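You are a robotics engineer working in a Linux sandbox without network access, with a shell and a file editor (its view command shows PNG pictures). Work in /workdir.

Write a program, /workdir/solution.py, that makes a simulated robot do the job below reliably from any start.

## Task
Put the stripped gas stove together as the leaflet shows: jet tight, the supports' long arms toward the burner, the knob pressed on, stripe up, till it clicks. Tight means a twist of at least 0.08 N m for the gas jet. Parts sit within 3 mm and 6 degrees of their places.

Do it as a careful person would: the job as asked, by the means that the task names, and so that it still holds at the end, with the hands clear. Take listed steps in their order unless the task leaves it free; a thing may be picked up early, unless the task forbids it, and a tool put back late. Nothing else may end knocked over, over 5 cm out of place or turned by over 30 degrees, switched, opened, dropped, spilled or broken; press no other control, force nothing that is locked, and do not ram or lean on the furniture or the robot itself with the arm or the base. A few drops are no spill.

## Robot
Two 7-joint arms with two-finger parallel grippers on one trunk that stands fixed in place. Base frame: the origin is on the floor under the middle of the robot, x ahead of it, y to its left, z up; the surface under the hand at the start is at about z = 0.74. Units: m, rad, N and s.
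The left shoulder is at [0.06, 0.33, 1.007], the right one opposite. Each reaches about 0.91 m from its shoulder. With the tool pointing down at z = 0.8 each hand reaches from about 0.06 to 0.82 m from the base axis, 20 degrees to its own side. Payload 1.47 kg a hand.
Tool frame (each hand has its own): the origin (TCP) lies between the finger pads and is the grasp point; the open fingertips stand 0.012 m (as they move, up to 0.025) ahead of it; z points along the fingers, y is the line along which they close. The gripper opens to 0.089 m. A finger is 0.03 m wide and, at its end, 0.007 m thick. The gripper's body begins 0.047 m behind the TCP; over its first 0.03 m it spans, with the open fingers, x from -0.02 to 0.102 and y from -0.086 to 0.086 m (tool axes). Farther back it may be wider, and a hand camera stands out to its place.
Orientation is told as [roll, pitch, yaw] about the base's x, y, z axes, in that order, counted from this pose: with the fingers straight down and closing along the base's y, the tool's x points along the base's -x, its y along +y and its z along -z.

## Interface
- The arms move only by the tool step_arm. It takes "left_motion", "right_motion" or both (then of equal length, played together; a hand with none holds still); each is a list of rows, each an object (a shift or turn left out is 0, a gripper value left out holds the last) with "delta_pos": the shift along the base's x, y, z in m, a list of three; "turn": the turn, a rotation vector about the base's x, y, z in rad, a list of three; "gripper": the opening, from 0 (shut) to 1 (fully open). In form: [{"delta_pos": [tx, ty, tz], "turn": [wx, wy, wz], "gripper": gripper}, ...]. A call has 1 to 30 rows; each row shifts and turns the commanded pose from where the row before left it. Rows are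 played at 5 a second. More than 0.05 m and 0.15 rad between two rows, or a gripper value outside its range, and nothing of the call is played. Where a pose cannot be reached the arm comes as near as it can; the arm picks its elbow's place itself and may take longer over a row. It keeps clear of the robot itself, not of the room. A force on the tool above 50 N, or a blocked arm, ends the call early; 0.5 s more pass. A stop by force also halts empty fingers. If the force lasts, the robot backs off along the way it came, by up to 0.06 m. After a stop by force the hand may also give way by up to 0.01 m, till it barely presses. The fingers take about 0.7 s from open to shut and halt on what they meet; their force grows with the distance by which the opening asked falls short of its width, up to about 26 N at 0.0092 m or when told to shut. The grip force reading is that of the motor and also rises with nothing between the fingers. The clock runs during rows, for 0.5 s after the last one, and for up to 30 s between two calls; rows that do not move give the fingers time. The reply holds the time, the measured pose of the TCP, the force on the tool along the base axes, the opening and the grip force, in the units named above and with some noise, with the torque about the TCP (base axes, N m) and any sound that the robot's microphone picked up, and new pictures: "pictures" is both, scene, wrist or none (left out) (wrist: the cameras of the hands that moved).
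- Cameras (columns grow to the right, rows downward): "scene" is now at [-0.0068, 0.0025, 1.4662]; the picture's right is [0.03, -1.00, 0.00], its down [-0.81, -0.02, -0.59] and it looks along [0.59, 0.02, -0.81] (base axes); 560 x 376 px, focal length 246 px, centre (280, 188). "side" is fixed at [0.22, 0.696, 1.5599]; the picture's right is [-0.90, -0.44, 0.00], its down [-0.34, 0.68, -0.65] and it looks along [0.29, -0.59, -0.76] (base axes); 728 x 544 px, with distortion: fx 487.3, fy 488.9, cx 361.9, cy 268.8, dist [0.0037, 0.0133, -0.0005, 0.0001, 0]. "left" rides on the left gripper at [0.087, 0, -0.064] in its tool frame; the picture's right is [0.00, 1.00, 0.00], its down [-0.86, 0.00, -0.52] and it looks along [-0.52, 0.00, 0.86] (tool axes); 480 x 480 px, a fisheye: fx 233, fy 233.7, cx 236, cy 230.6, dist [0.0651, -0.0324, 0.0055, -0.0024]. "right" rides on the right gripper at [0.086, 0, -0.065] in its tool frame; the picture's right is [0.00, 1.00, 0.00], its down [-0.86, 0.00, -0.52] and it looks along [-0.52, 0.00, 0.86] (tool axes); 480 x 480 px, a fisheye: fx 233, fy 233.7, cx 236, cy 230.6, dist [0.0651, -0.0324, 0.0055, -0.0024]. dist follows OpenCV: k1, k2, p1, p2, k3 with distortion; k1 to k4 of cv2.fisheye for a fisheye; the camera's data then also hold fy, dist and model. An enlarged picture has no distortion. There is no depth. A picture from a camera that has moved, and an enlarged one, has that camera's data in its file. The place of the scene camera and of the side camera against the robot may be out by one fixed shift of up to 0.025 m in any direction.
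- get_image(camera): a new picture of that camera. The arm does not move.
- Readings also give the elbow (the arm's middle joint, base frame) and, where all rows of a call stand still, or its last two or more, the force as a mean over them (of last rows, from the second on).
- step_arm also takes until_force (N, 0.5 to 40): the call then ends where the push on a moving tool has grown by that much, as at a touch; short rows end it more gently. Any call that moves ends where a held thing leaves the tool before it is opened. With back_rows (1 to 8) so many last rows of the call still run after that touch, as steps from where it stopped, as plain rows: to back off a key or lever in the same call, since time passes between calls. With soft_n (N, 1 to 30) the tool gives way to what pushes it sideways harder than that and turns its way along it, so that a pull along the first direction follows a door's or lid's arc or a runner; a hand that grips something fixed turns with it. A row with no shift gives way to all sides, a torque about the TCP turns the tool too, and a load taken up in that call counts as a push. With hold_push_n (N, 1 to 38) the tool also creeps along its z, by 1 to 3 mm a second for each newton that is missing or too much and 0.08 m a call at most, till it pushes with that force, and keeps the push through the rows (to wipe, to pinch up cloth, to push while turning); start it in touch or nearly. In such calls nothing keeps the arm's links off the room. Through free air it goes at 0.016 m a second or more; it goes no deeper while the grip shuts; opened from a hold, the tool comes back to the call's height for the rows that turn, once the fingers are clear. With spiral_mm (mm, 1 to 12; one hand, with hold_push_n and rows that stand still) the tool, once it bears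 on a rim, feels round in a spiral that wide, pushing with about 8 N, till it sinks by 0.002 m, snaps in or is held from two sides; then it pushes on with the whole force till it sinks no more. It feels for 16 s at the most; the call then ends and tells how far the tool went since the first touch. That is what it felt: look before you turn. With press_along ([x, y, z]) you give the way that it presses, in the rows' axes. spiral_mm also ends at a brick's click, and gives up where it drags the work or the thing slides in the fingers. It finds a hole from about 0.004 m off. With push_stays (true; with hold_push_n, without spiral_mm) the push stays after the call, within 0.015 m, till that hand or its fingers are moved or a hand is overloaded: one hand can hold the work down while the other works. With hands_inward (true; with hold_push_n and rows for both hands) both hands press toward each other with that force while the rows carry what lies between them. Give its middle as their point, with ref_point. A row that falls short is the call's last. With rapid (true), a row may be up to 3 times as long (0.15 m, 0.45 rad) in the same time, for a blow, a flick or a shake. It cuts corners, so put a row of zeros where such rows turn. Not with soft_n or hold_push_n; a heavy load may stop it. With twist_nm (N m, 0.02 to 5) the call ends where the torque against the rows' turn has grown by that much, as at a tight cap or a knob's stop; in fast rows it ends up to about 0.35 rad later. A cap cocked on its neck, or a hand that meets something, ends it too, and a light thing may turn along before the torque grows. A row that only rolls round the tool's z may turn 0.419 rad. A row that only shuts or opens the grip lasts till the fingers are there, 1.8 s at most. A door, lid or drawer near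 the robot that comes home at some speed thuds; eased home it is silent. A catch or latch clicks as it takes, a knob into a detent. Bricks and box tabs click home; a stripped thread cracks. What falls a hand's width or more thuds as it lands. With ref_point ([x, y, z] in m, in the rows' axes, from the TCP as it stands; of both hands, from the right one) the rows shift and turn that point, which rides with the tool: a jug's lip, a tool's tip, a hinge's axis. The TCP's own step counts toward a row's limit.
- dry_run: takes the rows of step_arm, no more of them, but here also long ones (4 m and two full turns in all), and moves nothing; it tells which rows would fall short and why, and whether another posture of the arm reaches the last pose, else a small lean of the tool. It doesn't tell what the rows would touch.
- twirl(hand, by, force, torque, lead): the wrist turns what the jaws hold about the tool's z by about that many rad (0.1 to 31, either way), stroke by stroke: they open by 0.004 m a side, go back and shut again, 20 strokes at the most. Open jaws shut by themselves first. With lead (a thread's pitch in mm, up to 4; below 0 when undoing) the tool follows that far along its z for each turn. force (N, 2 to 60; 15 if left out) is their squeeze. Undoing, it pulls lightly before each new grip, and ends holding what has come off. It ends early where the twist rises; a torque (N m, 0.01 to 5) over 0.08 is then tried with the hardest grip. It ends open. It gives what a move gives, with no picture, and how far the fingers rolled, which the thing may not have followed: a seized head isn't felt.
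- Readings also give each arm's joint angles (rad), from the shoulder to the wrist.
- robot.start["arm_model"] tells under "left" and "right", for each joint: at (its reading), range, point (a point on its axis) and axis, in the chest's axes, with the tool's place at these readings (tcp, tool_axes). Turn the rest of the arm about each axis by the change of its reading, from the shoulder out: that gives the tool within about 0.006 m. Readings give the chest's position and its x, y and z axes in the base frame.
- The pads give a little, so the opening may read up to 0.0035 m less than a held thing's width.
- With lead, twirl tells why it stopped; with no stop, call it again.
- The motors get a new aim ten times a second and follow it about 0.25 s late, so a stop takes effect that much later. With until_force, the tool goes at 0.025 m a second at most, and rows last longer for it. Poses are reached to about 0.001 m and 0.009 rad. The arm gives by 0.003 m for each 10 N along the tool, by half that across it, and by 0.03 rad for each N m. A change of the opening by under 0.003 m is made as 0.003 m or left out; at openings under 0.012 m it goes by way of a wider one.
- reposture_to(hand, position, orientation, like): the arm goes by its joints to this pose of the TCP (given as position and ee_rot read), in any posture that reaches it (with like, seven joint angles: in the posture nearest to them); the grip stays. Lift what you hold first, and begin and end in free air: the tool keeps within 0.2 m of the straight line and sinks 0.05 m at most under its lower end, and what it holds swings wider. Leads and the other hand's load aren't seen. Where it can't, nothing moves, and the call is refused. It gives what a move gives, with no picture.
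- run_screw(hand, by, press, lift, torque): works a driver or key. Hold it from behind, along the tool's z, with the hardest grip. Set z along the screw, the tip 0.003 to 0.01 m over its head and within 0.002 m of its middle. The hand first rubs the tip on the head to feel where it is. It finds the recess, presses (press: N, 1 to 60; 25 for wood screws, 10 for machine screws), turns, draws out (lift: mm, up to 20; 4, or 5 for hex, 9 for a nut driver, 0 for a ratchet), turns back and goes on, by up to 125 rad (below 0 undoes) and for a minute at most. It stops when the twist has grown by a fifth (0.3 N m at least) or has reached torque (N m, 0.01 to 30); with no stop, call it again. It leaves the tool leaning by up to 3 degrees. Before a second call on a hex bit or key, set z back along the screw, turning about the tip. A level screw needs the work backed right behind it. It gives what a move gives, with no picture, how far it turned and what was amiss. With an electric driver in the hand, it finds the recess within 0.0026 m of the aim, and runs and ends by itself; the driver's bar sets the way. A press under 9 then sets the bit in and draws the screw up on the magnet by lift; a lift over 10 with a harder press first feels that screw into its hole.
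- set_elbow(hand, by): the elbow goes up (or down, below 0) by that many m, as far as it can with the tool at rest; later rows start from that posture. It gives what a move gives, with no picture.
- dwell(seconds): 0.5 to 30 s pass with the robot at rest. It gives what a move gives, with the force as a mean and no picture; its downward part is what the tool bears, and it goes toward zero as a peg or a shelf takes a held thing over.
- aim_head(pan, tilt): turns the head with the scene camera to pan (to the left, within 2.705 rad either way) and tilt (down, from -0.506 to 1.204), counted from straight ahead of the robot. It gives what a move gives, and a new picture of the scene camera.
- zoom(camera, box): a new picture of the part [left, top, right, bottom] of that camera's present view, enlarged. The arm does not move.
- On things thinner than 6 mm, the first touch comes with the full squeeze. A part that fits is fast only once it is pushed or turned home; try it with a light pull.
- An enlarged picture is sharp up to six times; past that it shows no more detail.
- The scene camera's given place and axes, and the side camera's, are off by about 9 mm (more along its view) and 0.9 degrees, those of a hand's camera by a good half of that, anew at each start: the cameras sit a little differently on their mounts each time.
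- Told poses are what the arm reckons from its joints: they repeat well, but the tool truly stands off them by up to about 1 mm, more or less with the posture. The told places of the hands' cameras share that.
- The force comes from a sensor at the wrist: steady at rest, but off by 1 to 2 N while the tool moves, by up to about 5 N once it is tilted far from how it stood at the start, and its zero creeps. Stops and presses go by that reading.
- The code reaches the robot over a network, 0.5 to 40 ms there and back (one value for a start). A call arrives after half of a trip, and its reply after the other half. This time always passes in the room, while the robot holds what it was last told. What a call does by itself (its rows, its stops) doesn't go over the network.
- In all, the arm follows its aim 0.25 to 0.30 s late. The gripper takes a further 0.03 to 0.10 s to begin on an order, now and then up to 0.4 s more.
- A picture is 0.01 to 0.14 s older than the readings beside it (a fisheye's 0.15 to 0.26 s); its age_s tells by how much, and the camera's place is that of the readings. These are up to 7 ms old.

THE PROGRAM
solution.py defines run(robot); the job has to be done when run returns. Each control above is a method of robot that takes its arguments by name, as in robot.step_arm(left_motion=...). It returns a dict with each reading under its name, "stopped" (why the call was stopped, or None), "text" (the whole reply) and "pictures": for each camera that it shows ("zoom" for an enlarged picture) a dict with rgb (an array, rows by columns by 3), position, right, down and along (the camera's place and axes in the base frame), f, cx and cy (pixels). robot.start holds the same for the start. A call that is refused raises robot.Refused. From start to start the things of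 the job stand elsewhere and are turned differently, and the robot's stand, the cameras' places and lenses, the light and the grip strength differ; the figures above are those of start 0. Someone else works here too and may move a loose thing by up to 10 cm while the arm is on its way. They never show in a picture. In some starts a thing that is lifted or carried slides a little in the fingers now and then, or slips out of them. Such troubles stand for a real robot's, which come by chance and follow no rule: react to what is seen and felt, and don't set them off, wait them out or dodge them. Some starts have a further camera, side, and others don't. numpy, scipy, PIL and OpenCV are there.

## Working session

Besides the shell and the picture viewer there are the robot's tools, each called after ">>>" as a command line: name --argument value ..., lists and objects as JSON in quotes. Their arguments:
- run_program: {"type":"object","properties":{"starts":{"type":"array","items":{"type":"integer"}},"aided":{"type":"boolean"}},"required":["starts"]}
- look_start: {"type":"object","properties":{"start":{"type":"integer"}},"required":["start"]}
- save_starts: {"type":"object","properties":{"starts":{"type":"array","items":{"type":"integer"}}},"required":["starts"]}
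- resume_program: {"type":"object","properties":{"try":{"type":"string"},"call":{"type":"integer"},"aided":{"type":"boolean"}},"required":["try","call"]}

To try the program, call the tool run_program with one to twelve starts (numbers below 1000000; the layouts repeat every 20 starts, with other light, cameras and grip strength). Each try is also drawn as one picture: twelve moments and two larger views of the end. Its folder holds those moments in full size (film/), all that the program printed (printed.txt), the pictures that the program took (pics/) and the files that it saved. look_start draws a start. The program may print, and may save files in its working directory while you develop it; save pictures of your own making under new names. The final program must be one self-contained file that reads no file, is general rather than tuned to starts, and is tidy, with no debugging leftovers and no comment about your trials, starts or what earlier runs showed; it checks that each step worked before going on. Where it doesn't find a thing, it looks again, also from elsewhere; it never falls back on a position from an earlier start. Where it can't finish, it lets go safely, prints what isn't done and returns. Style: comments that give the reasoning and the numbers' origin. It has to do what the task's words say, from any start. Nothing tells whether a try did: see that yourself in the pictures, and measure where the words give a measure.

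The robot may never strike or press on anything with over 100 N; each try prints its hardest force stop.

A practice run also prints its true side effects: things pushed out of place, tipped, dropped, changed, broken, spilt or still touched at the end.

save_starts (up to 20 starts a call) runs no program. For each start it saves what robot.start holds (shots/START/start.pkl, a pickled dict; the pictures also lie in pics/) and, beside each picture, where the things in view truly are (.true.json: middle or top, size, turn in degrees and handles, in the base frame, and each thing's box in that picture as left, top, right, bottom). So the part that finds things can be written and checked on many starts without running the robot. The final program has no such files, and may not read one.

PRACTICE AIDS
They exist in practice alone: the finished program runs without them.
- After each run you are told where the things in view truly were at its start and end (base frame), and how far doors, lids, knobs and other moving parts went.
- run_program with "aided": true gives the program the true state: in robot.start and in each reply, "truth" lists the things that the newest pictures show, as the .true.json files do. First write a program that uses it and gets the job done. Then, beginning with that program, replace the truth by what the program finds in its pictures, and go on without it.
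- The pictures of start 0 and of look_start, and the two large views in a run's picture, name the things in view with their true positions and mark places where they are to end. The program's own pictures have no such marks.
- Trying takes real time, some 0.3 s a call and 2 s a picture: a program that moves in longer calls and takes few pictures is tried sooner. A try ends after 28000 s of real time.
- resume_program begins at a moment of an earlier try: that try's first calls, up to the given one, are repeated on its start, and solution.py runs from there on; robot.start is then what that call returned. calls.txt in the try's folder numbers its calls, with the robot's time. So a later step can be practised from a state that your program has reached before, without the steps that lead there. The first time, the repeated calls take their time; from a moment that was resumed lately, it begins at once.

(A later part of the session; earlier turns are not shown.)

View /workdir/view/m.png

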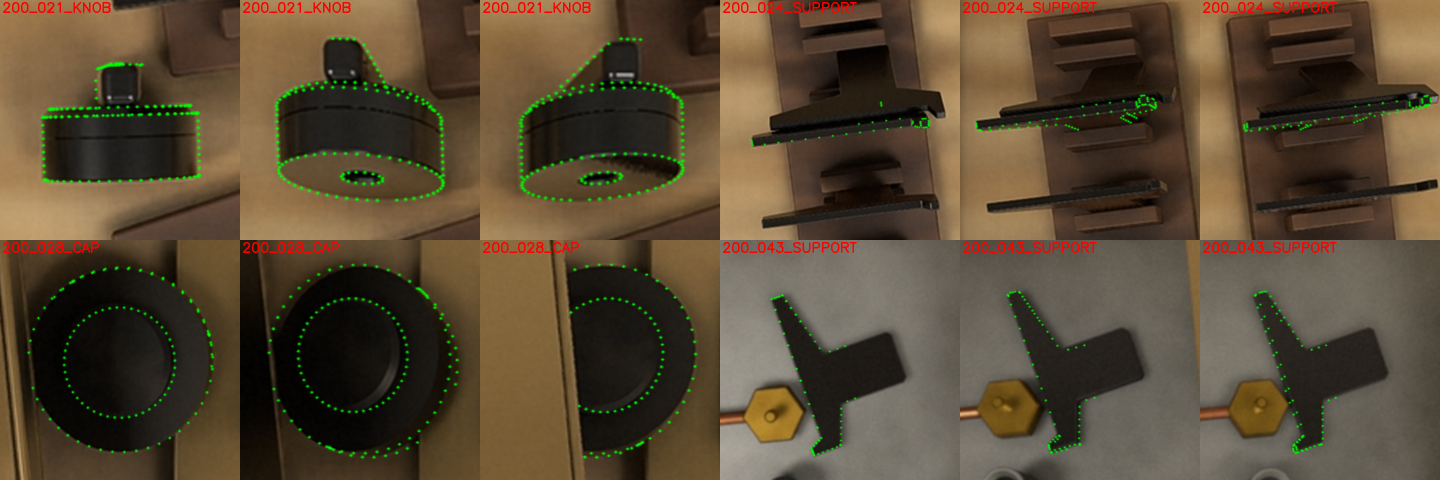

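```bash
cd /workdir && ls src dev && wc -l src/*.py && cat src/a_geom.py src/b_vision.py
```

```text
dev:
cal0.pkl
e1.py
e2.py
e3.py
e4.py
e5.py
e6.py
e7.py
h.py
h2.py
j1.py
j2.py
k1.py
k2.py
k3.py
k4.py
k5.py
m1.py
m2.py
m3.py
m4.py
m5.py
m6.py
m7.py
m8.py
meas.py
mk.sh
mkdev.sh
mont.py
off.py
q5.pkl
q6.pkl
q7.pkl
sum.sh
t1.py
t10.py
t11.py
t12.py
t13.py
t14.py
t15.py
t16.py
t17.py
t18.py
t2.py
t20.py
t21.py
t22.py
t3.py
t4.py
t5.py
t6.py
t7.py
t8.py
t9.py
t_ik.py
x2.py
xlib.py

src:
a_geom.py
b1_colour.py
b2_parts.py
b3_fallen.py
b_vision.py
c_arm.py
d_bench.py
e_hands.py
f_job.py
  266 src/a_geom.py
   68 src/b1_colour.py
  151 src/b2_parts.py
   86 src/b3_fallen.py
  248 src/b_vision.py
  194 src/c_arm.py
  258 src/d_bench.py
  325 src/e_hands.py
  193 src/f_job.py
 1789 total
import collections
import copy
import itertools
import math
from functools import cached_property

import cv2
import numpy as np
from scipy.spatial.transform import Rotation

MM = 0.001
X, Y, Z = np.eye(3)


# ---------------------------------------------------------------------------
# Frames: a pose is a 4 x 4 matrix, in metres.
# ---------------------------------------------------------------------------

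def frame(rotation=None, origin=(0, 0, 0)):
    pose = np.eye(4)
    if rotation is not None:
        pose[:3, :3] = rotation
    pose[:3, 3] = origin
    return pose


def shift(x=0.0, y=0.0, z=0.0):
    return frame(origin=(x, y, z))


def turn(vector):
    return frame(Rotation.from_rotvec(vector).as_matrix())


def flat(x, y, z, yaw=0.0):
    """The pose of something that stands upright."""
    return shift(x, y, z) @ turn(Z * yaw)


def inverse(pose):
    return frame(pose[:3, :3].T, -pose[:3, :3].T @ pose[:3, 3])


def apply(pose, points):
    return np.asarray(points) @ pose[:3, :3].T + pose[:3, 3]


def moved(pose, by):
    """The pose shifted along the base's axes."""
    return frame(origin=by) @ pose


def unit(vectors):
    return vectors / np.maximum(np.linalg.norm(vectors, axis=-1, keepdims=True), 1e-12)


def wrap(angle):
    return (angle + math.pi) % math.tau - math.pi


def yaw_of(pose):
    return math.atan2(pose[1, 0], pose[0, 0])


def turn_between(a, b):
    """The rotation vector, in base axes, that takes pose a to pose b."""
    return Rotation.from_matrix(b[:3, :3] @ a[:3, :3].T).as_rotvec()


def gap(a, b):
    """Distance and angle between two poses."""
    return np.linalg.norm(a[:3, 3] - b[:3, 3]), np.linalg.norm(turn_between(a, b))


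def angle_between(a, b):
    return math.acos(np.clip(unit(a) @ unit(b), -1, 1))


def facing(direction, origin=(0, 0, 0)):
    """A pose whose z axis points that way."""
    z = unit(direction)
    x = unit(np.cross(np.eye(3)[np.abs(z).argmin()], z))
    return frame(np.array([x, np.cross(z, x), z]).T, origin)


def between(a, b, steps):
    """Poses along the straight line from a to b."""
    spin = turn_between(a, b)
    return [frame((turn(spin * s) @ a)[:3, :3], a[:3, 3] * (1 - s) + b[:3, 3] * s) for s in steps]


DOWN = frame(np.diag([-1.0, 1.0, -1.0]))  # the tool at roll = pitch = yaw = 0


# ---------------------------------------------------------------------------
# Kinematics, from the arm model that the robot gives at the start.
# ---------------------------------------------------------------------------

class Chain:
    def __init__(self, start, side):
        model = start["arm_model"][side]
        chest = frame(np.transpose(start["chest axes"]), start["chest position"])
        self.rest = np.array(model["at"])
        self.low, self.high = np.transpose(model["range"])
        self.axes = unit(np.array(model["axis"]) @ chest[:3, :3].T)
        self.points = apply(chest, model["point"])
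        self.tool = chest @ frame(np.transpose(model["tool_axes"]), model["tcp"])
        self.shoulder = self.points[0]

    def forward(self, q):
        """Tool poses, joint axes and joint points for n postures."""
        link = np.tile(np.eye(4), (len(q), 1, 1))
        axes, points = [], []
        for axis, point, angle in zip(self.axes, self.points, (q - self.rest).T):
            axes.append(link[:, :3, :3] @ axis)
            points.append(link[:, :3, :3] @ point + link[:, :3, 3])
            step = np.tile(np.eye(4), (len(q), 1, 1))
            step[:, :3, :3] = Rotation.from_rotvec(angle[:, None] * axis).as_matrix()
            step[:, :3, 3] = point - step[:, :3, :3] @ point
            link = link @ step
        return link @ self.tool, np.stack(axes, 1), np.stack(points, 1)

    def solve(self, poses):
        """Elbow-up postures for these tool poses, and whether each is in comfortable reach."""
        poses = np.asarray(poses)
        aim = poses[:, :3, 3] - 0.2 * poses[:, :3, 2] - self.shoulder
        q = np.tile([0, 0.3, 0, 1.8, 0, 1.5, 0], (len(poses), 1)).astype(float)
        q[:, 0] = np.arctan2(aim[:, 1], aim[:, 0]) * self.axes[0, 2]
        for step in range(30):
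            tool, axes, points = self.forward(q)
            spin = Rotation.from_matrix(poses[:, :3, :3] @ tool[:, :3, :3].transpose(0, 2, 1))
            if step == 0:
                # Start the last joint on the side of its 350 degree range that the pose needs.
                quat = spin.as_quat()
                q[:, 6] = wrap(2 * np.arctan2((quat[:, :3] * axes[:, 6]).sum(1), quat[:, 3]))
                continue
            error = np.hstack([poses[:, :3, 3] - tool[:, :3, 3], 0.3 * spin.as_rotvec()])
            jacobian = np.concatenate([np.cross(axes, tool[:, None, :3, 3] - points), 0.3 * axes], 2)
            # The spare freedom keeps the elbow up (joint 3 at zero), and swings it
            # aside only where the last joint would come near its stop.
            over = q[:, 6] - np.clip(q[:, 6], -2.68, 2.68)
            weight = np.full(q.shape, 0.02)
            weight[:, 2], weight[:, 6] = 0.05, 0.02 + 1.0 * (over != 0)
            wish = np.zeros_like(q)
            wish[:, 2], wish[:, 6] = -0.03 * q[:, 2], -over
            normal = jacobian @ jacobian.transpose(0, 2, 1) + 0.01 * weight[:, None] * np.eye(7)
            pull = (jacobian @ error[..., None])[..., 0] + 0.01 * wish * (step < 24)
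            change = np.linalg.solve(normal, pull[..., None])[..., 0]
            q += change / np.maximum(1, np.abs(change).max(1, keepdims=True) / 0.4)
        margin = [0.25, 0.25, 0.25, 0.08, 0.25, 0.25, 0.25]
        inside = ((q > self.low + margin) & (q < self.high - margin)).all(1)
        return q, inside & (np.linalg.norm(error, axis=1) < MM) & (q[:, 3] > 0.7)


# ---------------------------------------------------------------------------
# Room for the hand: things are blocks, the hand and forearm a cloud of balls.
# ---------------------------------------------------------------------------

class Block:
    """An upright box in a thing's frame, from limits in mm; round makes it a cylinder."""

    def __init__(self, xs, ys, zs, round=False, pose=None):
        limits = np.array([xs, ys, zs]) * MM
        self.pose = (np.eye(4) if pose is None else pose) @ frame(origin=limits.mean(1))
        self.half = np.abs(limits[:, 1] - limits[:, 0]) / 2
        self.corner = self.half[:2].min() if round else 0.0

    def at(self, pose):
        block = copy.copy(self)
        block.pose = pose @ self.pose
        return block

    def distance(self, points):
        out = np.abs((points - self.pose[:3, 3]) @ self.pose[:3, :3]) - self.half
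        x, y = out[..., 0] + self.corner, out[..., 1] + self.corner
        side = np.hypot(np.maximum(x, 0), np.maximum(y, 0)) + np.minimum(np.maximum(x, y), 0) - self.corner
        top = out[..., 2]
        return np.hypot(np.maximum(side, 0), np.maximum(top, 0)) + np.minimum(np.maximum(side, top), 0)

    def balls(self, pitch):
        """Points on its faces, as balls of no radius."""
        ticks = [np.linspace(-1, 1, 1 + math.ceil(2 * h / pitch)) for h in self.half]
        grid = np.stack(np.meshgrid(*ticks), -1).reshape(-1, 3)
        grid = grid[np.abs(grid).max(1) == 1]
        if self.corner:
            grid[:, :2] /= np.maximum(1, np.hypot(grid[:, 0], grid[:, 1]))[:, None]
        return np.c_[apply(self.pose, grid * self.half), np.zeros(len(grid))]

    def hides(self, eye, points, margin):
        """Whether the lines of sight from the eye to the points pass through it, grown by the margin."""
        start = (eye - self.pose[:3, 3]) @ self.pose[:3, :3]
        way = (points - eye) @ self.pose[:3, :3] + 1e-9
        near, far = (-self.half - margin - start) / way, (self.half + margin - start) / way
        enter, leave = np.minimum(near, far).max(-1), np.maximum(near, far).min(-1)
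        if self.corner:
            a, b = (way[..., :2] ** 2).sum(-1), way[..., :2] @ start[:2]
            root = np.sqrt(np.maximum(b * b - a * (start[:2] @ start[:2] - (self.corner + margin) ** 2), 0))
            enter, leave = np.maximum(enter, (-b - root) / a), np.minimum(leave, (-b + root) / a)
        return (enter < leave) & (enter < 1) & (leave > 0)

    def flanks(self, eye):
        """The two straight edges of a cylinder's outline, as seen from the eye."""
        x, y, _ = apply(inverse(self.pose), eye)
        spread = math.acos(self.corner / max(self.corner, math.hypot(x, y)))
        heights = np.linspace(-0.75, 0.75, int(np.clip(self.half[2] / MM, 3, 16))) * self.half[2]
        points = [(self.corner * math.cos(a), self.corner * math.sin(a), z)
                  for a in math.atan2(y, x) + np.array([-spread, spread]) for z in heights]
        return np.c_[apply(self.pose, points), np.tile(self.pose[:3, 2], (len(points), 1))]


def cylinder(radius, zs, x=0.0, y=0.0):
    return Block((x - radius, x + radius), (y - radius, y + radius), zs, round=True)


OPEN = 88.8 * MM


def tip_lead(opening):
    """How far the fingertips stand ahead of the TCP: they swing on 55 mm links, which
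    gives the stated 12 mm when open and 25 mm at the most."""
    return math.sqrt((55 * MM) ** 2 - (opening / 2 - 8.9 * MM) ** 2) - 30 * MM


def finger_blocks(opening):
    """Plates, their ribs and the knuckles, in the tool's frame."""
    h, tip = opening / 2 / MM, tip_lead(opening) / MM
    blocks = []
    for s in (-1, 1):
        blocks += [Block((-15.5, 15.5), (s * h, s * (h + 7.7)), (tip - 44, tip)),
                   Block((-8, 8), (s * h, s * (h + 14)), (tip - 44, tip - 16)),
                   Block((-19, 19), (s * (h + 1), s * (h + 24)), (tip - 62, tip - 42)),
                   Block((-20, 20), (s * (h / 2), s * (h + 42)), (-80, tip - 60))]
    return blocks


BODY = [Block((-20, 102), (-45, 45), (-77, -47)), Block((-45, 102), (-55, 55), (-125, -70))]
PALM = Block((-40, 32), (-48, 48), (-130, -47))  # the part of the body that the camera sees
WRIST = cylinder(55, (-320, -110))
FOREARM = 65 * MM  # its radius


def hand_balls(opening):
    """The gripper with its camera and wrist, in the tool's frame."""
    fingers = [block.balls(5 * MM if i % 4 < 2 else 12 * MM) for i, block in enumerate(finger_blocks(opening))]
    wrist = [(0, 0, z, 0.055) for z in np.arange(-0.13, -0.3, -0.03)]
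    return np.vstack(fingers + [block.balls(25 * MM) for block in BODY] + [wrist])


def clearance(balls, blocks):
    """For n clouds of balls (x, y, z, radius), the distance to each block, up to 50 mm."""
    room = np.full((len(balls), len(blocks)), 0.05)
    reach = 0.05 + balls[..., 3:]
    low, high = (balls[..., :3] - reach).min(1), (balls[..., :3] + reach).max(1)
    for k, block in enumerate(blocks):
        span = np.abs(block.pose[:3, :3]) @ block.half
        near = ((block.pose[:3, 3] + span > low) & (block.pose[:3, 3] - span < high)).all(1)
        if near.any():
            room[near, k] = np.minimum(0.05, (block.distance(balls[near, :, :3]) - balls[near, :, 3]).min(1))
    return room


def carried(poses, balls):
    """The cloud of balls at each of n poses."""
    poses = np.asarray(poses)
    points = balls[:, :3] @ poses[:, :3, :3].transpose(0, 2, 1) + poses[:, None, :3, 3]
    return np.concatenate([points, np.broadcast_to(balls[:, 3:], (*points.shape[:2], 1))], 2)


# ---------------------------------------------------------------------------
# Seeing: a shape is a set of edges, matched to the edges of a picture.
# Edges are rows of (point, tangent); they are written down in mm.
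# ---------------------------------------------------------------------------

def ring(radius, z, x=0.0, y=0.0):
    a = np.linspace(0, math.tau, int(np.clip(3 * radius, 12, 48)), endpoint=False)
    points = np.c_[x + radius * np.cos(a), y + radius * np.sin(a), z + 0 * a]
    return np.c_[points * MM, -np.sin(a), np.cos(a), 0 * a]


def line(*corners):
    """Edges from corner to corner, sampled clear of the rounded corners."""
    rows = []
    for a, b in zip(np.array(corners[:-1], float), np.array(corners[1:], float)):
        length = np.linalg.norm(b - a)
        trim = min(0.3, 0.06 + 1.2 / length)
        for s in np.linspace(trim, 1 - trim, int(np.clip(1.4 * math.sqrt(length), 3, 18))):
            rows.append([*(a + (b - a) * s) * MM, *(b - a) / length])
    return np.array(rows)


def rectangle(xs, ys, z):
    return line(*[(xs[i], ys[j], z) for i, j in ((0, 0), (1, 0), (1, 1), (0, 1), (0, 0))])


def placed(pose, edges):
    return np.c_[apply(pose, edges[:, :3]), edges[:, 3:] @ pose[:3, :3].T]


class Shape:
    """Edges; solids that hide some of them; cylinders whose flanks show; and spots of known colour."""

    def __init__(self, edges, solids=(), flanks=(), spots=None):
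        self.edges, self.solids, self.flanks = np.vstack(edges), list(solids), list(flanks)
        self.spots = {colour: np.array(points) * MM for colour, points in (spots or {}).items()}
        self.middle = (self.edges[:, :3].min(0) + self.edges[:, :3].max(0)) / 2
        self.radius = np.linalg.norm(self.edges[:, :3] - self.middle, axis=1).max()

    def outline(self, pose, eye):
        """The edges, in the shape's frame, that it doesn't itself hide from the eye."""
        eye = apply(inverse(pose), eye)
        edges = np.vstack([self.edges] + [block.flanks(eye) for block in self.flanks])
        for block in self.solids + self.flanks:
            edges = edges[~block.hides(eye, edges[:, :3], -0.3 * MM)]
        return edges


class View:
    """A pinhole picture with its camera's pose; cover lists blocks that stand in its way."""

    def __init__(self, rgb, camera, focal, centre, cover=()):
        self.rgb, self.camera, self.focal, self.cover = rgb, camera, focal, list(cover)
        self.centre = np.array(centre) - 0.5  # given from the picture's corner, not its first pixel
        self.eye = camera[:3, 3]
        self.size = np.array(rgb.shape[1::-1])
        self.valid = np.ones(rgb.shape[:2], bool)

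    def unhidden(self, blocks):
        """The pixels that show something, and none of these blocks."""
        pixels = np.stack(np.meshgrid(*[np.arange(2, n, 4.0) for n in self.size]), -1)
        ends, hidden = self.eye + self.rays(pixels), np.zeros(pixels.shape[:2], bool)
        for block in blocks:
            hidden |= block.hides(self.eye, ends, 2 * MM)
        return self.valid & (cv2.resize(hidden.astype(np.uint8), self.valid.shape[::-1], interpolation=cv2.INTER_NEAREST) == 0)

    def project(self, points):
        local = (points - self.eye) @ self.camera[:3, :3]
        return self.centre + self.focal * local[..., :2] / np.maximum(local[..., 2:], MM)

    def rays(self, pixels):
        local = np.concatenate([(pixels - self.centre) / self.focal, np.ones_like(pixels[..., :1])], -1)
        return local @ self.camera[:3, :3].T

    def shows(self, points):
        pixels = self.project(points)
        seen = ((pixels > 3) & (pixels < self.size - 4)).all(-1)
        columns, rows = (pixels * seen[:, None]).astype(int).T
        seen &= self.valid[rows, columns]
        for block in self.cover:
            seen &= ~block.hides(self.eye, points, 0.6 * MM)
        return seen

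    def normals(self, edges):
        """Where the edges lie in the picture, and the directions across them."""
        pixels = self.project(edges[:, :3])
        along = unit(self.project(edges[:, :3] + 0.1 * MM * edges[:, 3:]) - pixels)
        return pixels, np.c_[-along[:, 1], along[:, 0]]

    @cached_property
    def gradient(self):
        smooth = cv2.GaussianBlur(self.rgb.astype(np.float32), (0, 0), 0.9)
        return cv2.Scharr(smooth, -1, 1, 0) / 32, cv2.Scharr(smooth, -1, 0, 1) / 32

    @cached_property
    def faint(self):
        """The weakest slope that counts as an edge: well over this picture's grain."""
        return max(1.0, 2.2 * float(np.median(np.linalg.norm(self.gradient[0][::4, ::4], axis=2))))

    @cached_property
    def edge_distance(self):
        """For each of 12 directions, every pixel's distance to the nearest edge that faces that way."""
        gx, gy = self.gradient
        strongest = (gx * gx + gy * gy).argmax(2)[..., None]
        gx, gy = (np.take_along_axis(g, strongest, 2)[..., 0] for g in (gx, gy))
        found = cv2.Canny((16 * gx).astype(np.int16), (16 * gy).astype(np.int16),
                          16 * self.faint, 32 * self.faint, L2gradient=True) > 0
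        bearing = np.arctan2(gy, gx) * 12 / math.pi
        return np.array([cv2.distanceTransform(1 - (found & (np.abs((bearing - k + 6) % 12 - 6) < 1.3)).astype(np.uint8),
                                               cv2.DIST_L2, 3) for k in range(12)])

    def nearest_edges(self, edges, reach):
        """Look across each model edge, reach pixels either way, for the picture's edge."""
        pixels, across = self.normals(edges)
        steps = np.arange(-reach - 0.5, reach + 0.6, 0.5)
        at = (pixels[:, None] + across[:, None] * steps[:, None]).astype(np.float32)
        gx, gy = (cv2.remap(g, at[..., 0], at[..., 1], cv2.INTER_LINEAR) for g in self.gradient)
        nx, ny = across[:, 0, None, None], across[:, 1, None, None]
        slope, aslant = np.linalg.norm(gx * nx + gy * ny, axis=2), np.linalg.norm(gy * nx - gx * ny, axis=2)
        middle = slope[:, 1:-1]
        peak = (middle >= slope[:, :-2]) & (middle > slope[:, 2:]) & (middle > 1.5 * self.faint) & (middle > 2 * aslant[:, 1:-1])
        merit = peak * np.sqrt(middle) * np.exp(-1.5 * (steps[1:-1] / reach) ** 2)
        row, best = np.arange(len(edges)), merit.argmax(1)
        a, b, c = (slope[row, best + k] for k in range(3))
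        offset = steps[best + 1] + 0.25 * (a - c) / np.minimum(a - 2 * b + c, -1e-6)
        return pixels + across * offset[:, None], across, merit[row, best] > 0

    def pixel(self, point):
        """The size of a pixel at that point."""
        return max(float((point - self.eye) @ self.camera[:3, 2]), 0.02) / self.focal


def edge_scores(shape, pose, offsets, views, slack):
    """How well the outline, shifted by each offset, lies on edges: 0 to 1."""
    total, count = np.zeros(len(offsets)), np.zeros(len(offsets))
    for view in views:
        edges = placed(pose, shape.outline(pose, view.eye - offsets.mean(0)))
        for block in view.cover:
            edges = edges[~block.hides(view.eye - offsets.mean(0), edges[:, :3], MM)]
        edges = edges[::1 + len(edges) // 120]
        across = view.normals(edges + np.r_[offsets.mean(0), 0, 0, 0])[1]
        bearing = np.rint(np.arctan2(across[:, 1], across[:, 0]) * 12 / math.pi).astype(int) % 12
        pixels = np.rint(view.project(edges[:, :3] + offsets[:, None])).astype(int)
        inside = ((pixels >= 0) & (pixels < view.size)).all(2)
        pixels *= inside[..., None]
        reach = 1.5 + slack / view.pixel(pose[:3, 3] + offsets.mean(0))
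        near = np.maximum(0, 1 - (view.edge_distance[bearing, pixels[..., 1], pixels[..., 0]] / reach) ** 2)
        total += (near * inside).sum(1)
        count += inside.sum(1)
    return total / np.maximum(count, max(1, 0.8 * count.max()))


def grid(reach, step, axes=(X, Y)):
    ticks = np.arange(-math.ceil(reach / step), math.ceil(reach / step) + 1) * step
    return np.stack(np.meshgrid(*[ticks] * len(axes)), -1).reshape(-1, len(axes)) @ np.array(axes)


def search(shape, poses, views, reach, step, axes=(X, Y)):
    """The best match among these poses, each shifted over a grid; then again on finer grids."""
    while True:
        offsets = grid(reach, step, axes)
        scores = np.array([edge_scores(shape, pose, offsets, views, step) for pose in poses])
        which, where = np.unravel_index(scores.argmax(), scores.shape)
        best = moved(poses[which], offsets[where])
        if step < 0.7 * MM:
            return best
        poses = [moved(pose, offsets[where]) for pose in poses]
        reach, step = 1.5 * step, step / 2


def refine(shape, pose, views, spread, axes=np.eye(3), reach=1.2 * MM):
    """Fit the pose to the edges near it. spread is how far it may be out in its three
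    shifts and three turns about the given axes. Returns the pose and the share of
    the visible outline that was found."""
    centre = apply(pose, shape.middle)
    pivot = frame(axes, centre)

    def posed(change):
        return pivot @ shift(*change[:3]) @ turn(change[3:]) @ inverse(pivot) @ pose

    change, spread, share = np.zeros(6), np.array(spread, float), 0.0
    for scale in (1, 0.7, 0.45, 0.3, 0.2):
        matches, visible = [], 0
        for view in views:
            edges = shape.outline(posed(change), view.eye)
            edges = edges[view.shows(apply(posed(change), edges[:, :3]))]
            if len(edges):
                pixels = max(2.0, scale * reach / view.pixel(centre))
                at, across, found = view.nearest_edges(placed(posed(change), edges), pixels)
                matches.append((view, edges[found, :3], at[found], across[found]))
                visible += len(edges)
        if sum(len(match[1]) for match in matches) < 12:
            return pose, 0.0

        def misses(change):
            return np.concatenate([((view.project(apply(posed(change), points)) - at) * across).sum(1)
                                   for view, points, at, across in matches])

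        for _ in range(3):
            miss = misses(change)
            slopes = np.array([(misses(change + 1e-5 * e) - miss) / 1e-5 for e in np.eye(6)])
            # Robust weights; neighbouring samples err together, so each counts as 1.5 px unsure.
            weights = 1 / (1 + (miss / max(0.7, pixels / 4)) ** 2) / 1.5 ** 2
            change = change - np.linalg.solve(slopes * weights @ slopes.T + np.diag(spread ** -2),
                                              slopes * weights @ miss + change * spread ** -2)
        share = (np.abs(misses(change)) < 1.5).sum() / visible
    return posed(change), share


# The hand camera's drawn place in the tool's frame; it really sits up to 10 mm off.
MOUNT = frame(np.array([Y, unit(np.array([-0.856, 0, -0.517])), unit(np.array([-0.517, 0, 0.856]))]).T,
              (0.0863, 0, -0.0654))

# The open fingers' outline from that camera: the plate's outer side and end, the pad's
# end and far side, and the rib.
FINGERS = Shape([line(*[(x, side * (44.4 + y), z) for x, y, z in ends]) for side in (-1, 1) for ends in (
    ((15, 7.74, 9.5), (15, 7.74, 2)), ((15, 7.74, 2), (15, 7.74, -5)), ((15, 2, 10.9), (15, 7, 10.9)),
    ((11, 0.3, 11.4), (0, 0.3, 11.4)), ((0, 0.3, 11.4), (-11, 0.3, 11.4)),
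    ((-15.2, 0.3, 7), (-15.2, 0.3, -10)), ((-15.2, 0.3, -10), (-15.2, 0.3, -26)),
    ((8, 14, -7), (8, 14, -24)))])
FINGER_BOXES = ([85, 265, 185, 365], [295, 265, 395, 365])


def find_mount(pictures):
    """The camera's true place in the tool's frame, from enlarged pictures of the fingers."""
    views = [View(p["rgb"], MOUNT, p["f"], (p["cx"], p["cy"])) for p in pictures]
    pose = search(FINGERS, [np.eye(4)], views, 14 * MM, 2 * MM, (X, Y, Z))
    return inverse(refine(FINGERS, pose, views, [5 * MM] * 3 + [0.01] * 3)[0]) @ MOUNT


def fisheye_pixels(lens, local):
    """Where points, given in the camera's frame, fall in the hand camera's own picture."""
    radius = np.maximum(np.hypot(local[..., 0], local[..., 1]), 1e-9)
    angle = np.arctan2(radius, local[..., 2])
    bent = angle * np.polyval([*lens["dist"][::-1], 1], angle ** 2) / radius
    return np.stack([lens["cx"] + lens["f"] * local[..., 0] * bent, lens["cy"] + lens["fy"] * local[..., 1] * bent], -1)


def straightened(picture, camera, axes, focal, size, cover):
    """A fisheye picture redrawn as a pinhole camera with other axes would show it."""
    view = View(np.zeros((size, size, 3), np.uint8), frame(axes, camera[:3, 3]), focal, (size / 2, size / 2), cover)
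    rays = view.rays(np.stack(np.meshgrid(np.arange(size), np.arange(size)), -1).astype(float))
    at = (fisheye_pixels(picture, rays @ camera[:3, :3]) - 0.5).astype(np.float32)
    view.rgb = cv2.remap(picture["rgb"], at[..., 0], at[..., 1], cv2.INTER_CUBIC)
    view.valid = (np.linalg.norm(at - 240, axis=2) < 262) & (np.abs(at - 240).max(2) < 238)
    return view
```

```bash
cd /workdir && cat src/b1_colour.py src/b2_parts.py src/b3_fallen.py
```

```text
# ---------------------------------------------------------------------------
# Finding a thing anywhere on the bench: its spots of known colour are slid over
# a wide picture. Colours are logs of ratios to the bench's own wood, which
# cancels each camera's brightness and cast.
# ---------------------------------------------------------------------------

COLOURS = {  # limits of: lightness, blue over red, green over red
    "wood": ((-0.8, 0.5), (-0.25, 0.2), (-0.08, 0.09)),
    "gold": ((-1.0, 0.7), (-0.4, 0.2), (-0.09, 0.1)),
    "brown": ((-2.2, -0.35), (-0.3, 0.45), (-0.4, 0.04)),
    "bench": ((-1.6, 0.5), (-0.3, 0.33), (-0.3, 0.08)),  # wood or brown
    "black": ((-5, -0.6), (-0.05, 2), (0.0, 1)),
    "grey": ((-1.2, 1.0), (0.2, 2), (0.05, 1)),
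    "white": ((-0.7, 1.2), (0.12, 2), (0.02, 1)),
    "brass": ((-1.8, 0.8), (-3, -0.2), (-0.4, 0.2)),
}


def likenesses(view):
    """For each colour, how much each pixel is like it: 0 to 1."""
    rgb = cv2.GaussianBlur(view.rgb.astype(np.float32), (0, 0), 0.7)
    r, g, b = np.moveaxis(rgb, 2, 0)
    woody = rgb[view.valid & (b > 0.35 * r) & (b < 0.75 * r) & (g > 0.68 * r) & (g < 0.98 * r) & (r > 60)]
    wood = np.median(woody[woody[:, 0] >= np.percentile(woody[:, 0], 30)], 0) if len(woody) else np.full(3, 128)
    r, g, b = np.moveaxis(np.log((rgb + 6) / (wood + 6)), 2, 0)
    features = (((r + g + b) / 3, 0.3), (b - r, 0.2), (g - r, 0.08))
    return {colour: np.prod([np.clip(0.5 + np.minimum(value - low, high - value) / soft, 0, 1)
                                          for (value, soft), (low, high) in zip(features, limits)], 0)
            for colour, limits in COLOURS.items()}


def proposals(kind, view, likeness, free, count):
    """The likeliest poses, with scores, among the free pixels around the spot under the camera."""
    step = float(np.clip(kind.shape.radius / 12, 2 * MM, 4 * MM))
    half = round((0.25 + kind.shape.radius) / step)  # small things are only made out from close by
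    pad = math.ceil(max(np.hypot(*spots.T[:2]).max() for spots in kind.shape.spots.values()) / step)
    turns = 1 if kind.ways == 0 else int(np.clip(pad * 3, 24, 90)) // kind.ways
    rasters = {}

    def raster(colour, z):
        """The colour's likeness, and whether it is seen, over the level plane at that height."""
        if (colour, z) not in rasters:
            corner = np.array([*view.eye[:2] - (half + pad) * step, z])
            local = np.array([step * Y, step * X, corner - view.eye]) @ view.camera[:3, :3]
            warp = np.array([[view.focal, 0, view.centre[0]], [0, view.focal, view.centre[1]], [0, 0, 1]]) @ local.T
            rasters[colour, z] = cv2.warpPerspective(
                np.dstack([likeness[colour] * free, free]).astype(np.float32), warp, (2 * (half + pad) + 1,) * 2,
                flags=cv2.INTER_LINEAR | cv2.WARP_INVERSE_MAP)
        return rasters[colour, z]

    best, yaws = np.zeros((2, 2 * half + 1, 2 * half + 1), np.float32)
    for yaw in np.arange(turns) * math.tau / turns / max(1, kind.ways):
        score = 1.0
        for colour, spots in kind.shape.spots.items():
            total = np.zeros((*best.shape, 2), np.float32)
            for x, y, z in apply(flat(0, 0, TABLE + kind.height, yaw), spots):
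                i, j = pad + round(x / step), pad + round(y / step)
                total += raster(colour, round(z, 3))[i:i + len(best), j:j + len(best)]
            score = score * total[..., 0] / np.maximum(total[..., 1], 0.8 * len(spots))
        yaws[score > best] = yaw
        best = np.maximum(best, score)
    for _ in range(count):
        i, j = np.unravel_index(best.argmax(), best.shape)
        place = view.eye[:2] + (np.array([i, j]) - half) * step
        yield float(best[i, j]), flat(*place, TABLE + kind.height, float(yaws[i, j]))
        cv2.circle(best, (int(j), int(i)), max(6, pad // 2), 0, -1)


# ---------------------------------------------------------------------------
# The things. Sizes are in mm, measured in close pictures from several sides. Each
# frame has z up from the thing's foot; the stove's lies under the stud, with x toward
# the canister bay and the front panel toward -y.
# ---------------------------------------------------------------------------

TABLE = 0.74
TRAY = 8 * MM  # the thickness of the wooden board, rack and rest that small parts stand on
FACE_FRONT = turn(X * math.pi / 2)  # lays a shape's z axis along -y


def circle(radius, z, count):
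    return [(radius * math.cos(a), radius * math.sin(a), z) for a in (np.arange(count) + 0.5) * math.tau / count]


def mirrored(*points):
    return sorted({(i * x, j * y, z) for x, y, z in points for i in (-1, 1) for j in (-1, 1)})


class Kind:
    """A sort of thing: its looks, its bulk, the height at which it stands, how many
    ways round it is the same (0: it is round), and how many its colours alone can't tell apart."""

    def __init__(self, shape, blocks, height=0.0, ways=1, guises=1):
        self.shape, self.blocks, self.height, self.ways, self.guises = shape, blocks, height, ways, guises
        self.colour = next(iter(shape.spots))  # its own colour is named first

    @cached_property
    def balls(self):
        return np.vstack([block.balls(max(6 * MM, block.half.max() / 5)) for block in self.blocks])

    @cached_property
    def core(self):
        """Points well inside it."""
        return np.vstack([(block.balls(block.half.max())[:, :3] + block.pose[:3, 3]) / 2 for block in self.blocks])

    def turns(self, slack, guises=1):
        """Turns to try in a search: as far as the slack goes at its rim, in steps of 3 mm there."""
        if self.ways == 0:
            return [np.eye(4)]
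        step = min(0.1, 3 * MM / self.shape.radius)
        count = min(math.ceil(slack / (3 * MM)), math.ceil(0.4 / step))
        return [turn(Z * (math.tau * i / guises + step * k)) for i in range(guises) for k in range(-count, count + 1)]


STOVE_WALLS = [Block((-147, -103), (-131, 131), (0, 78)), Block((103, 121), (-131, 131), (0, 78)),
               Block((-147, 121), (103, 131), (0, 78)), Block((-147, 121), (-131, -103), (0, 78)),
               Block((185.4, 188.4), (-131, 131), (0, 78)),
               Block((121, 188), (123, 131), (0, 78)), Block((121, 188), (-131, -123), (0, 78))]
BURNER_SEAT = [line(*[(14 * math.sin(a), 14 * math.cos(a), 30.1) for a in np.arange(7) * math.pi / 3]),
               ring(6.5, 40.0, x=41), ring(10.25, 41.1, x=41)]
BAY_RIM = [rectangle((121, 185.4), (-123, 123), 77.8), line((188.3, -130, 77.8), (188.3, 130, 77.8))]
STOVE = Kind(
    Shape([rectangle((-103, 103), (-103, 103), 77.8)] + BAY_RIM + BURNER_SEAT, STOVE_WALLS,
          spots={"brass": circle(6, 30, 4), "grey": circle(32, 18, 6) + circle(58, 18, 8),
                 "gold": [(x, y, 78) for x in (-120, -60, 0, 60, 112) for y in (-116, 116)]
                 + [(x, y, 78) for x in (-120, 112) for y in (-60, 0, 60)]}),
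    STOVE_WALLS + [Block((-147, 188), (-131, 131), (0, 20)), cylinder(10.3, (0, 41.5), x=41),
                   Block((96, 117), (-146, -130), (54, 66))], guises=4)  # the last block is the lock lever

JET = Kind(
    Shape([ring(4, 18), ring(8, 13.9), ring(8, 1)], [cylinder(4, (0, 18)), cylinder(6, (0, 16))], [cylinder(8, (1, 13.9))],
          spots={"brass": circle(3, 17, 5), "bench": circle(17, 9, 8)}),
    [cylinder(8, (0, 18))], TRAY, ways=0)

IGNITER = Kind(
    Shape([ring(3.5, 58), ring(6, 55), ring(5.8, 0.6)], [cylinder(6, (0, 20))], [cylinder(6, (20, 55)), cylinder(1, (58, 65))],
          spots={"white": [(0, 0, z) for z in (26, 33, 40, 47, 54)], "brown": circle(11, 8, 6)}),
    [cylinder(6, (0, 65))], TRAY, ways=0)

SLOTS = [turn(Z * (k + 0.5) * math.pi / 2) @ shift(90.8 * MM, 0, 2 * MM) for k in range(4)]
SLOT_EDGES = np.vstack([rectangle((-16.7, 16.7), (-6.6, 6.6), 13.3),
                        line((-13, -3.7, 13.3), (13, -3.7, 13.3)), line((-13, 3.7, 13.3), (13, 3.7, 13.3))])
PAN_WALLS = [Block((-110, 110), (98.5, 110), (22, 27)).at(turn(Z * k * math.pi / 2)) for k in range(4)]
PAN = Kind(
    Shape([rectangle((-110, 110), (-110, 110), 27), ring(25.6, 15.6), ring(20, 15.6), ring(18, 13.5), ring(8.4, 0.6, x=41)]
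          + [placed(slot, SLOT_EDGES) for slot in SLOTS], PAN_WALLS + [cylinder(25.6, (0, 13))],
          spots={"black": circle(60, 2, 8) + mirrored((103, 0, 27), (0, 103, 27), (103, 103, 27), (103, 50, 27), (50, 103, 27)),
                 "bench": [(41 + x, y, 0) for x, y, _ in circle(3, 0, 4)] + mirrored((122, 60, 27), (60, 122, 27))}),
    PAN_WALLS + [Block((-95, 95), (-95, 95), (0, 2)), cylinder(25.6, (0, 15.6))]
    + [Block((-17, 17), (-7, 7), (0, 13.5)).at(slot) for slot in SLOTS], guises=4)

CUP = Kind(
    Shape([ring(27.5, 50.9), ring(25, 50.9), ring(8.6, 44.4), ring(28, 39.7), ring(14, 0)],
          [cylinder(27.8, (39.7, 44.4))], [cylinder(14, (0, 39.7)), cylinder(28, (39.7, 44.4))],
          spots={"grey": circle(15, 47, 6) + circle(23, 50, 8), "black": [(0, 0, 44)], "bench": circle(38, 46, 10)}),
    [cylinder(28, (39, 51)), cylinder(14, (0, 39))], ways=0)

CROWN = Kind(
    Shape([ring(28.9, 16), ring(19.5, 16), ring(29, 10.8), ring(29, 6.2), ring(22.7, 0), ring(19.5, 0)],
          [cylinder(23, (0, 6))], [cylinder(29, (6, 16))],
          spots={"brass": circle(24, 15, 14), "bench": circle(7, 8, 4) + circle(38, 10, 8)}),
    [cylinder(29, (6, 16)), cylinder(23, (0, 6))], TRAY, ways=0)

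CAP = Kind(
    Shape([ring(29.5, 13.8), ring(29.5, 5.8), ring(17.5, 0)], [cylinder(17.5, (0, 6))], [cylinder(29.5, (5.8, 13.8))],
          spots={"black": circle(10, 16, 4) + circle(24, 14, 10), "bench": circle(38, 10, 14)}),
    [cylinder(29.5, (6, 17)), cylinder(17.5, (0, 6))], ways=0)

# A support's frame is under the middle of its tang, with the long arm toward -x.
SUPPORT_PROFILE = ((-12.8, 0), (-12.8, 34.1), (-45.9, 43.2), (-45.9, 48.6), (25.3, 48.6), (28.2, 54.6),
                   (31.8, 54.6), (31.8, 41), (12.8, 34.1), (12.8, 0), (-12.8, 0))
SUPPORT = Kind(
    Shape([line(*[(x, y, z) for x, z in SUPPORT_PROFILE]) for y in (-1.9, 1.9)]
          + [line((x, -1.9, z), (x, 1.9, z)) for x, z in SUPPORT_PROFILE[2:8]],
          [Block((-45.9, 31.8), (-1.9, 1.9), (43.2, 48.6)), Block((-12.8, 12.8), (-1.9, 1.9), (0, 45)),
           Block((-29, 24), (-1.9, 1.9), (38.6, 45)), Block((28.2, 31.8), (-1.9, 1.9), (41, 54.6))],
          spots={"black": [(0, 0, 8), (-6, 0, 20), (6, 0, 20), (0, 0, 32), (-20, 0, 43), (0, 0, 43), (20, 0, 43), (-36, 0, 45)]}),
    [Block((-46, 32), (-2, 2), (38, 49)), Block((-13, 13), (-2, 2), (0, 40)), Block((26, 32), (-2, 2), (48, 55))],
    TRAY, guises=2)
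RACK_SLOTS = [shift(0, y * MM, TRAY) for y in (-60, -20, 20, 60)]
RACK = Kind(
    Shape([rectangle((-35, 35), (-77.6, 77.6), 7.2)]  # its base; then each slot's cheeks and its support's top
          + [placed(slot, line((-x, side * y, z), (x, side * y, z))) for slot in RACK_SLOTS for side in (-1, 1)
             for x, y, z in ((20, 10.5, 13.4), (25, 1.9, 48.6))],
          spots={"brown": circle(5, 12, 3) + mirrored((27, 0, 8), (27, 40, 8), (27, 72, 8), (0, 40, 8), (0, 73, 8)),
                 "wood": mirrored((46, 0, 4), (46, 40, 4), (46, 75, 4), (0, 90, 4), (25, 90, 4))}),
    [Block((-35, 35), (-78, 78), (0, 7))]
    + [Block((-20, 20), (3 * side, 10 * side), (0, 13)).at(slot) for slot in RACK_SLOTS for side in (-1, 1)], ways=2)

COVER = Kind(
    Shape([rectangle((-34.9, 34.9), (-130.1, 130.1), 9.9), rectangle((-6.85, 6.85), (-27.8, 27.8), 23.4),
           rectangle((-6.7, 6.7), (-27.4, 27.4), 9.9)], [Block((-6.5, 6.5), (-27.3, 27.3), (9, 23.4))],
          spots={"black": [(0, y, 22) for y in (0, -10, 10, -22, 22)],
                 "gold": mirrored((22, 0, 10), (22, 25, 10), (0, 45, 10), (22, 70, 10), (22, 115, 10))}),
    [Block((-35, 35), (-130, 130), (0, 10)), Block((-7, 7), (-28, 28), (10, 25))], ways=2)

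# The knob's frame is on its axis, in its back face; the bar with the stripe is toward -y.
KNOB = Kind(
    Shape([placed(FACE_FRONT, np.vstack(
        [ring(19.9, 0), ring(5, 0), ring(19.9, 16), ring(18, 18), rectangle((-1.4, 1.4), (2.8, 16.4), 29.3),
         line((-1.4, 18.9, 19.9), (1.4, 18.9, 19.9), (1.4, 18.9, 26.6), (-1.4, 18.9, 26.6), (-1.4, 18.9, 19.9))]
        + [line((x, 16.4, 19), (x, 16.4, 27)) for x in (-4.6, 4.6)]
        + [rectangle((-4.2, 4.2), (-18.2, 18.2), 28.4)]))],
          [Block((-4.5, 4.5), (-28.5, -17), (-17, 17))], [cylinder(19.9, (0, 16)).at(FACE_FRONT)],
          spots={"black": [(x, -8, z) for x, z in ((0, 15), (-10, 10), (10, 10), (0, 5))] + [(0, -24, 5)],
                 "brown": [(x, y, -20) for x in (-26, 26) for y in (-28, -9, 10)],
                 "wood": [(x, y - 9, -24) for x, y, _ in mirrored((42, 0, 0), (42, 25, 0), (20, 38, 0))]}),
    [cylinder(20, (0, 18)).at(FACE_FRONT), Block((-5, 5), (-29.3, -18), (-18, 18))], TRAY + 20 * MM, guises=2)

# A leaflet is a 420 x 323 mm card that leans back at 55 degrees; its frame is on its lower edge.
LEAN = turn(X * math.radians(55))
LEAFLET = Kind(
    Shape([placed(LEAN, rectangle((-210, 210), (0, 323), 0))],
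          spots={"white": apply(LEAN, [(x, 7, 0) for x in (0, -50, 50, -100, 100, -150, 150, -195, 195)]
                                + [(x, y, 0) for x in (-205, 205) for y in (50, 110, 170, 230, 300)]),
                 "bench": [(x, -12, 0) for x in (-200, -120, -40, 40, 120, 200)]
                 + [(x, y, 0) for x in (-228, 228) for y in (0, 15)]}),
    [Block((-210, 210), (0, 323), (-10, 0)).at(LEAN), Block((-210, 210), (100, 193), (0, 140))])


# ---------------------------------------------------------------------------
# Recognising a part that has fallen: its outline in every attitude is slid over
# one picture, and two more pictures tell how far off it is and which match is true.
# ---------------------------------------------------------------------------

SPOT = 85 * MM  # how far from the middle of those pictures it may lie


def sightings(kind, view, likeness, depth):
    """For each attitude, the score and the pose of its best match at that depth."""
    shape = kind.shape
    cell = shape.radius / 14  # the turns below move its rim by at most a cell or two
    scale = depth / view.focal / cell
    layers = [np.maximum(0, 1 - (distance * scale / 1.7) ** 2) for distance in view.edge_distance] + [likeness]
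    layers = [cv2.resize(layer, None, fx=scale, fy=scale, interpolation=cv2.INTER_AREA) for layer in layers]
    size = len(layers[0]) - 24
    windows = np.lib.stride_tricks.sliding_window_view(
        np.pad(np.rint(np.array(layers) * 6).astype(np.uint8), ((0, 0), (5, 5), (5, 5))), (size, size), (1, 2))
    if kind.ways == 0:
        sides = [(math.sin(a), 0, math.cos(a)) for a in np.linspace(0, math.pi, 17)]
    else:  # evenly spread by the golden angle
        sides = [(math.sqrt(1 - z * z) * math.cos(2.4 * k), math.sqrt(1 - z * z) * math.sin(2.4 * k), z)
                 for k, z in enumerate(np.linspace(-1, 1, 160))]
    for side in sides:
        attitude = inverse(facing(-np.array(side), shape.middle))
        edges = placed(attitude, shape.outline(attitude, -Z * depth))
        edges = edges[np.linalg.norm(edges[:, 3:5], axis=1) > 0.4]
        edges = edges[np.linspace(0, len(edges) - 1, 40).astype(int)]
        points = np.vstack([edges[:, :3], apply(attitude, shape.spots[kind.colour])])
        cells = (points[:, 0] + 1j * points[:, 1]) / (1 + points[:, 2] / depth) / cell
        for roll in np.arange(36) * math.tau / 36:
            at = np.clip(np.rint((cells * np.exp(1j * roll)).view(float)).astype(int).reshape(-1, 2) + 17, 0, 34)
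            bearing = np.rint((np.arctan2(edges[:, 4], edges[:, 3]) + roll) * 12 / math.pi + 6).astype(int) % 12
            score = windows[bearing, at[:40, 1], at[:40, 0]].sum(0, dtype=np.uint8) / 240
            score *= 0.5 + windows[12, at[40:, 1], at[40:, 0]].sum(0, dtype=np.uint8) / (12 * len(at[40:]))
            row, column = np.unravel_index(score.argmax(), score.shape)
            ray = view.rays((np.array([column, row]) + 12.5) / scale - 0.5)
            swing = np.cross(view.camera[:3, 2], unit(ray))
            yield score[row, column], frame(origin=view.eye + ray * depth) @ turn(swing) @ frame(view.camera[:3, :3]) @ turn(Z * roll) @ attitude


def recognise(thing, views, blocks):
    """The thing's pose, and the share of its outline that the views show; less where its colour isn't there."""
    kind, shape, eye = thing.kind, thing.kind.shape, views[0].eye
    colours = [likenesses(view)[kind.colour] for view in views]

    def possible(pose):
        """It neither floats nor lies within another thing."""
        distances = np.min([block.distance(apply(pose, kind.core)) for block in blocks], 0)
        return (distances < 0).mean() < 0.3 and clearance(carried([pose], kind.balls), blocks).min() < 15 * MM

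    def rated(pose, share):
        """Its evidence, its share and itself. Of two good matches, the one that explains more edges wins."""
        spots, seen, count = apply(pose, shape.spots[kind.colour]), [0.0], 0
        for view, colour in zip(views, colours):
            columns, rows = view.project(spots[view.shows(spots)]).astype(int).T
            seen += list(colour[rows, columns])
            count += view.shows(apply(pose, shape.outline(pose, view.eye)[:, :3])).sum()
        share *= possible(pose) * min(1, 0.4 + 1.2 * np.mean(seen)) * min(1, count / len(shape.edges))
        return (share - 0.3) * count, share, pose

    found = [sighting for height in (0.015, 0.07) for sighting in sightings(kind, views[0], colours[0], eye[2] - TABLE - height)]
    swept = []
    for _, pose in sorted(found, key=lambda sighting: -sighting[0])[:400]:
        ray = apply(pose, shape.middle) - eye
        offsets = (TABLE + np.arange(0, 0.12, 1.5 * MM) - eye[2] - ray[2])[:, None] * ray / ray[2]
        scores = edge_scores(shape, pose, offsets, views, shape.radius / 14)
        swept.append((scores.max(), moved(pose, offsets[scores.argmax()])))
    tries = [] if thing.pose is None else [thing.pose]
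    for _, pose in sorted(swept, key=lambda entry: -entry[0]):
        if len(tries) < 14 and all(apart(kind, pose, other) > shape.radius / 3 for other in tries) and possible(pose):
            tries.append(pose)
    fits = [rated(*match(kind, pose, views, max(4 * MM, shape.radius / 7), standing=False)) for pose in tries]
    DEBUG.append(fits)
    return max(fits + [(0, 0.0, None)], key=lambda fit: fit[0])[1:]


def apart(kind, a, b):
    """How far the rim of a thing moves from one pose to the other."""
    angle = angle_between(a[:3, 2], b[:3, 2]) if kind.ways == 0 else gap(a, b)[1]
    return np.linalg.norm(apply(a, kind.shape.middle) - apply(b, kind.shape.middle)) + angle * kind.shape.radius


DEBUG = []
```

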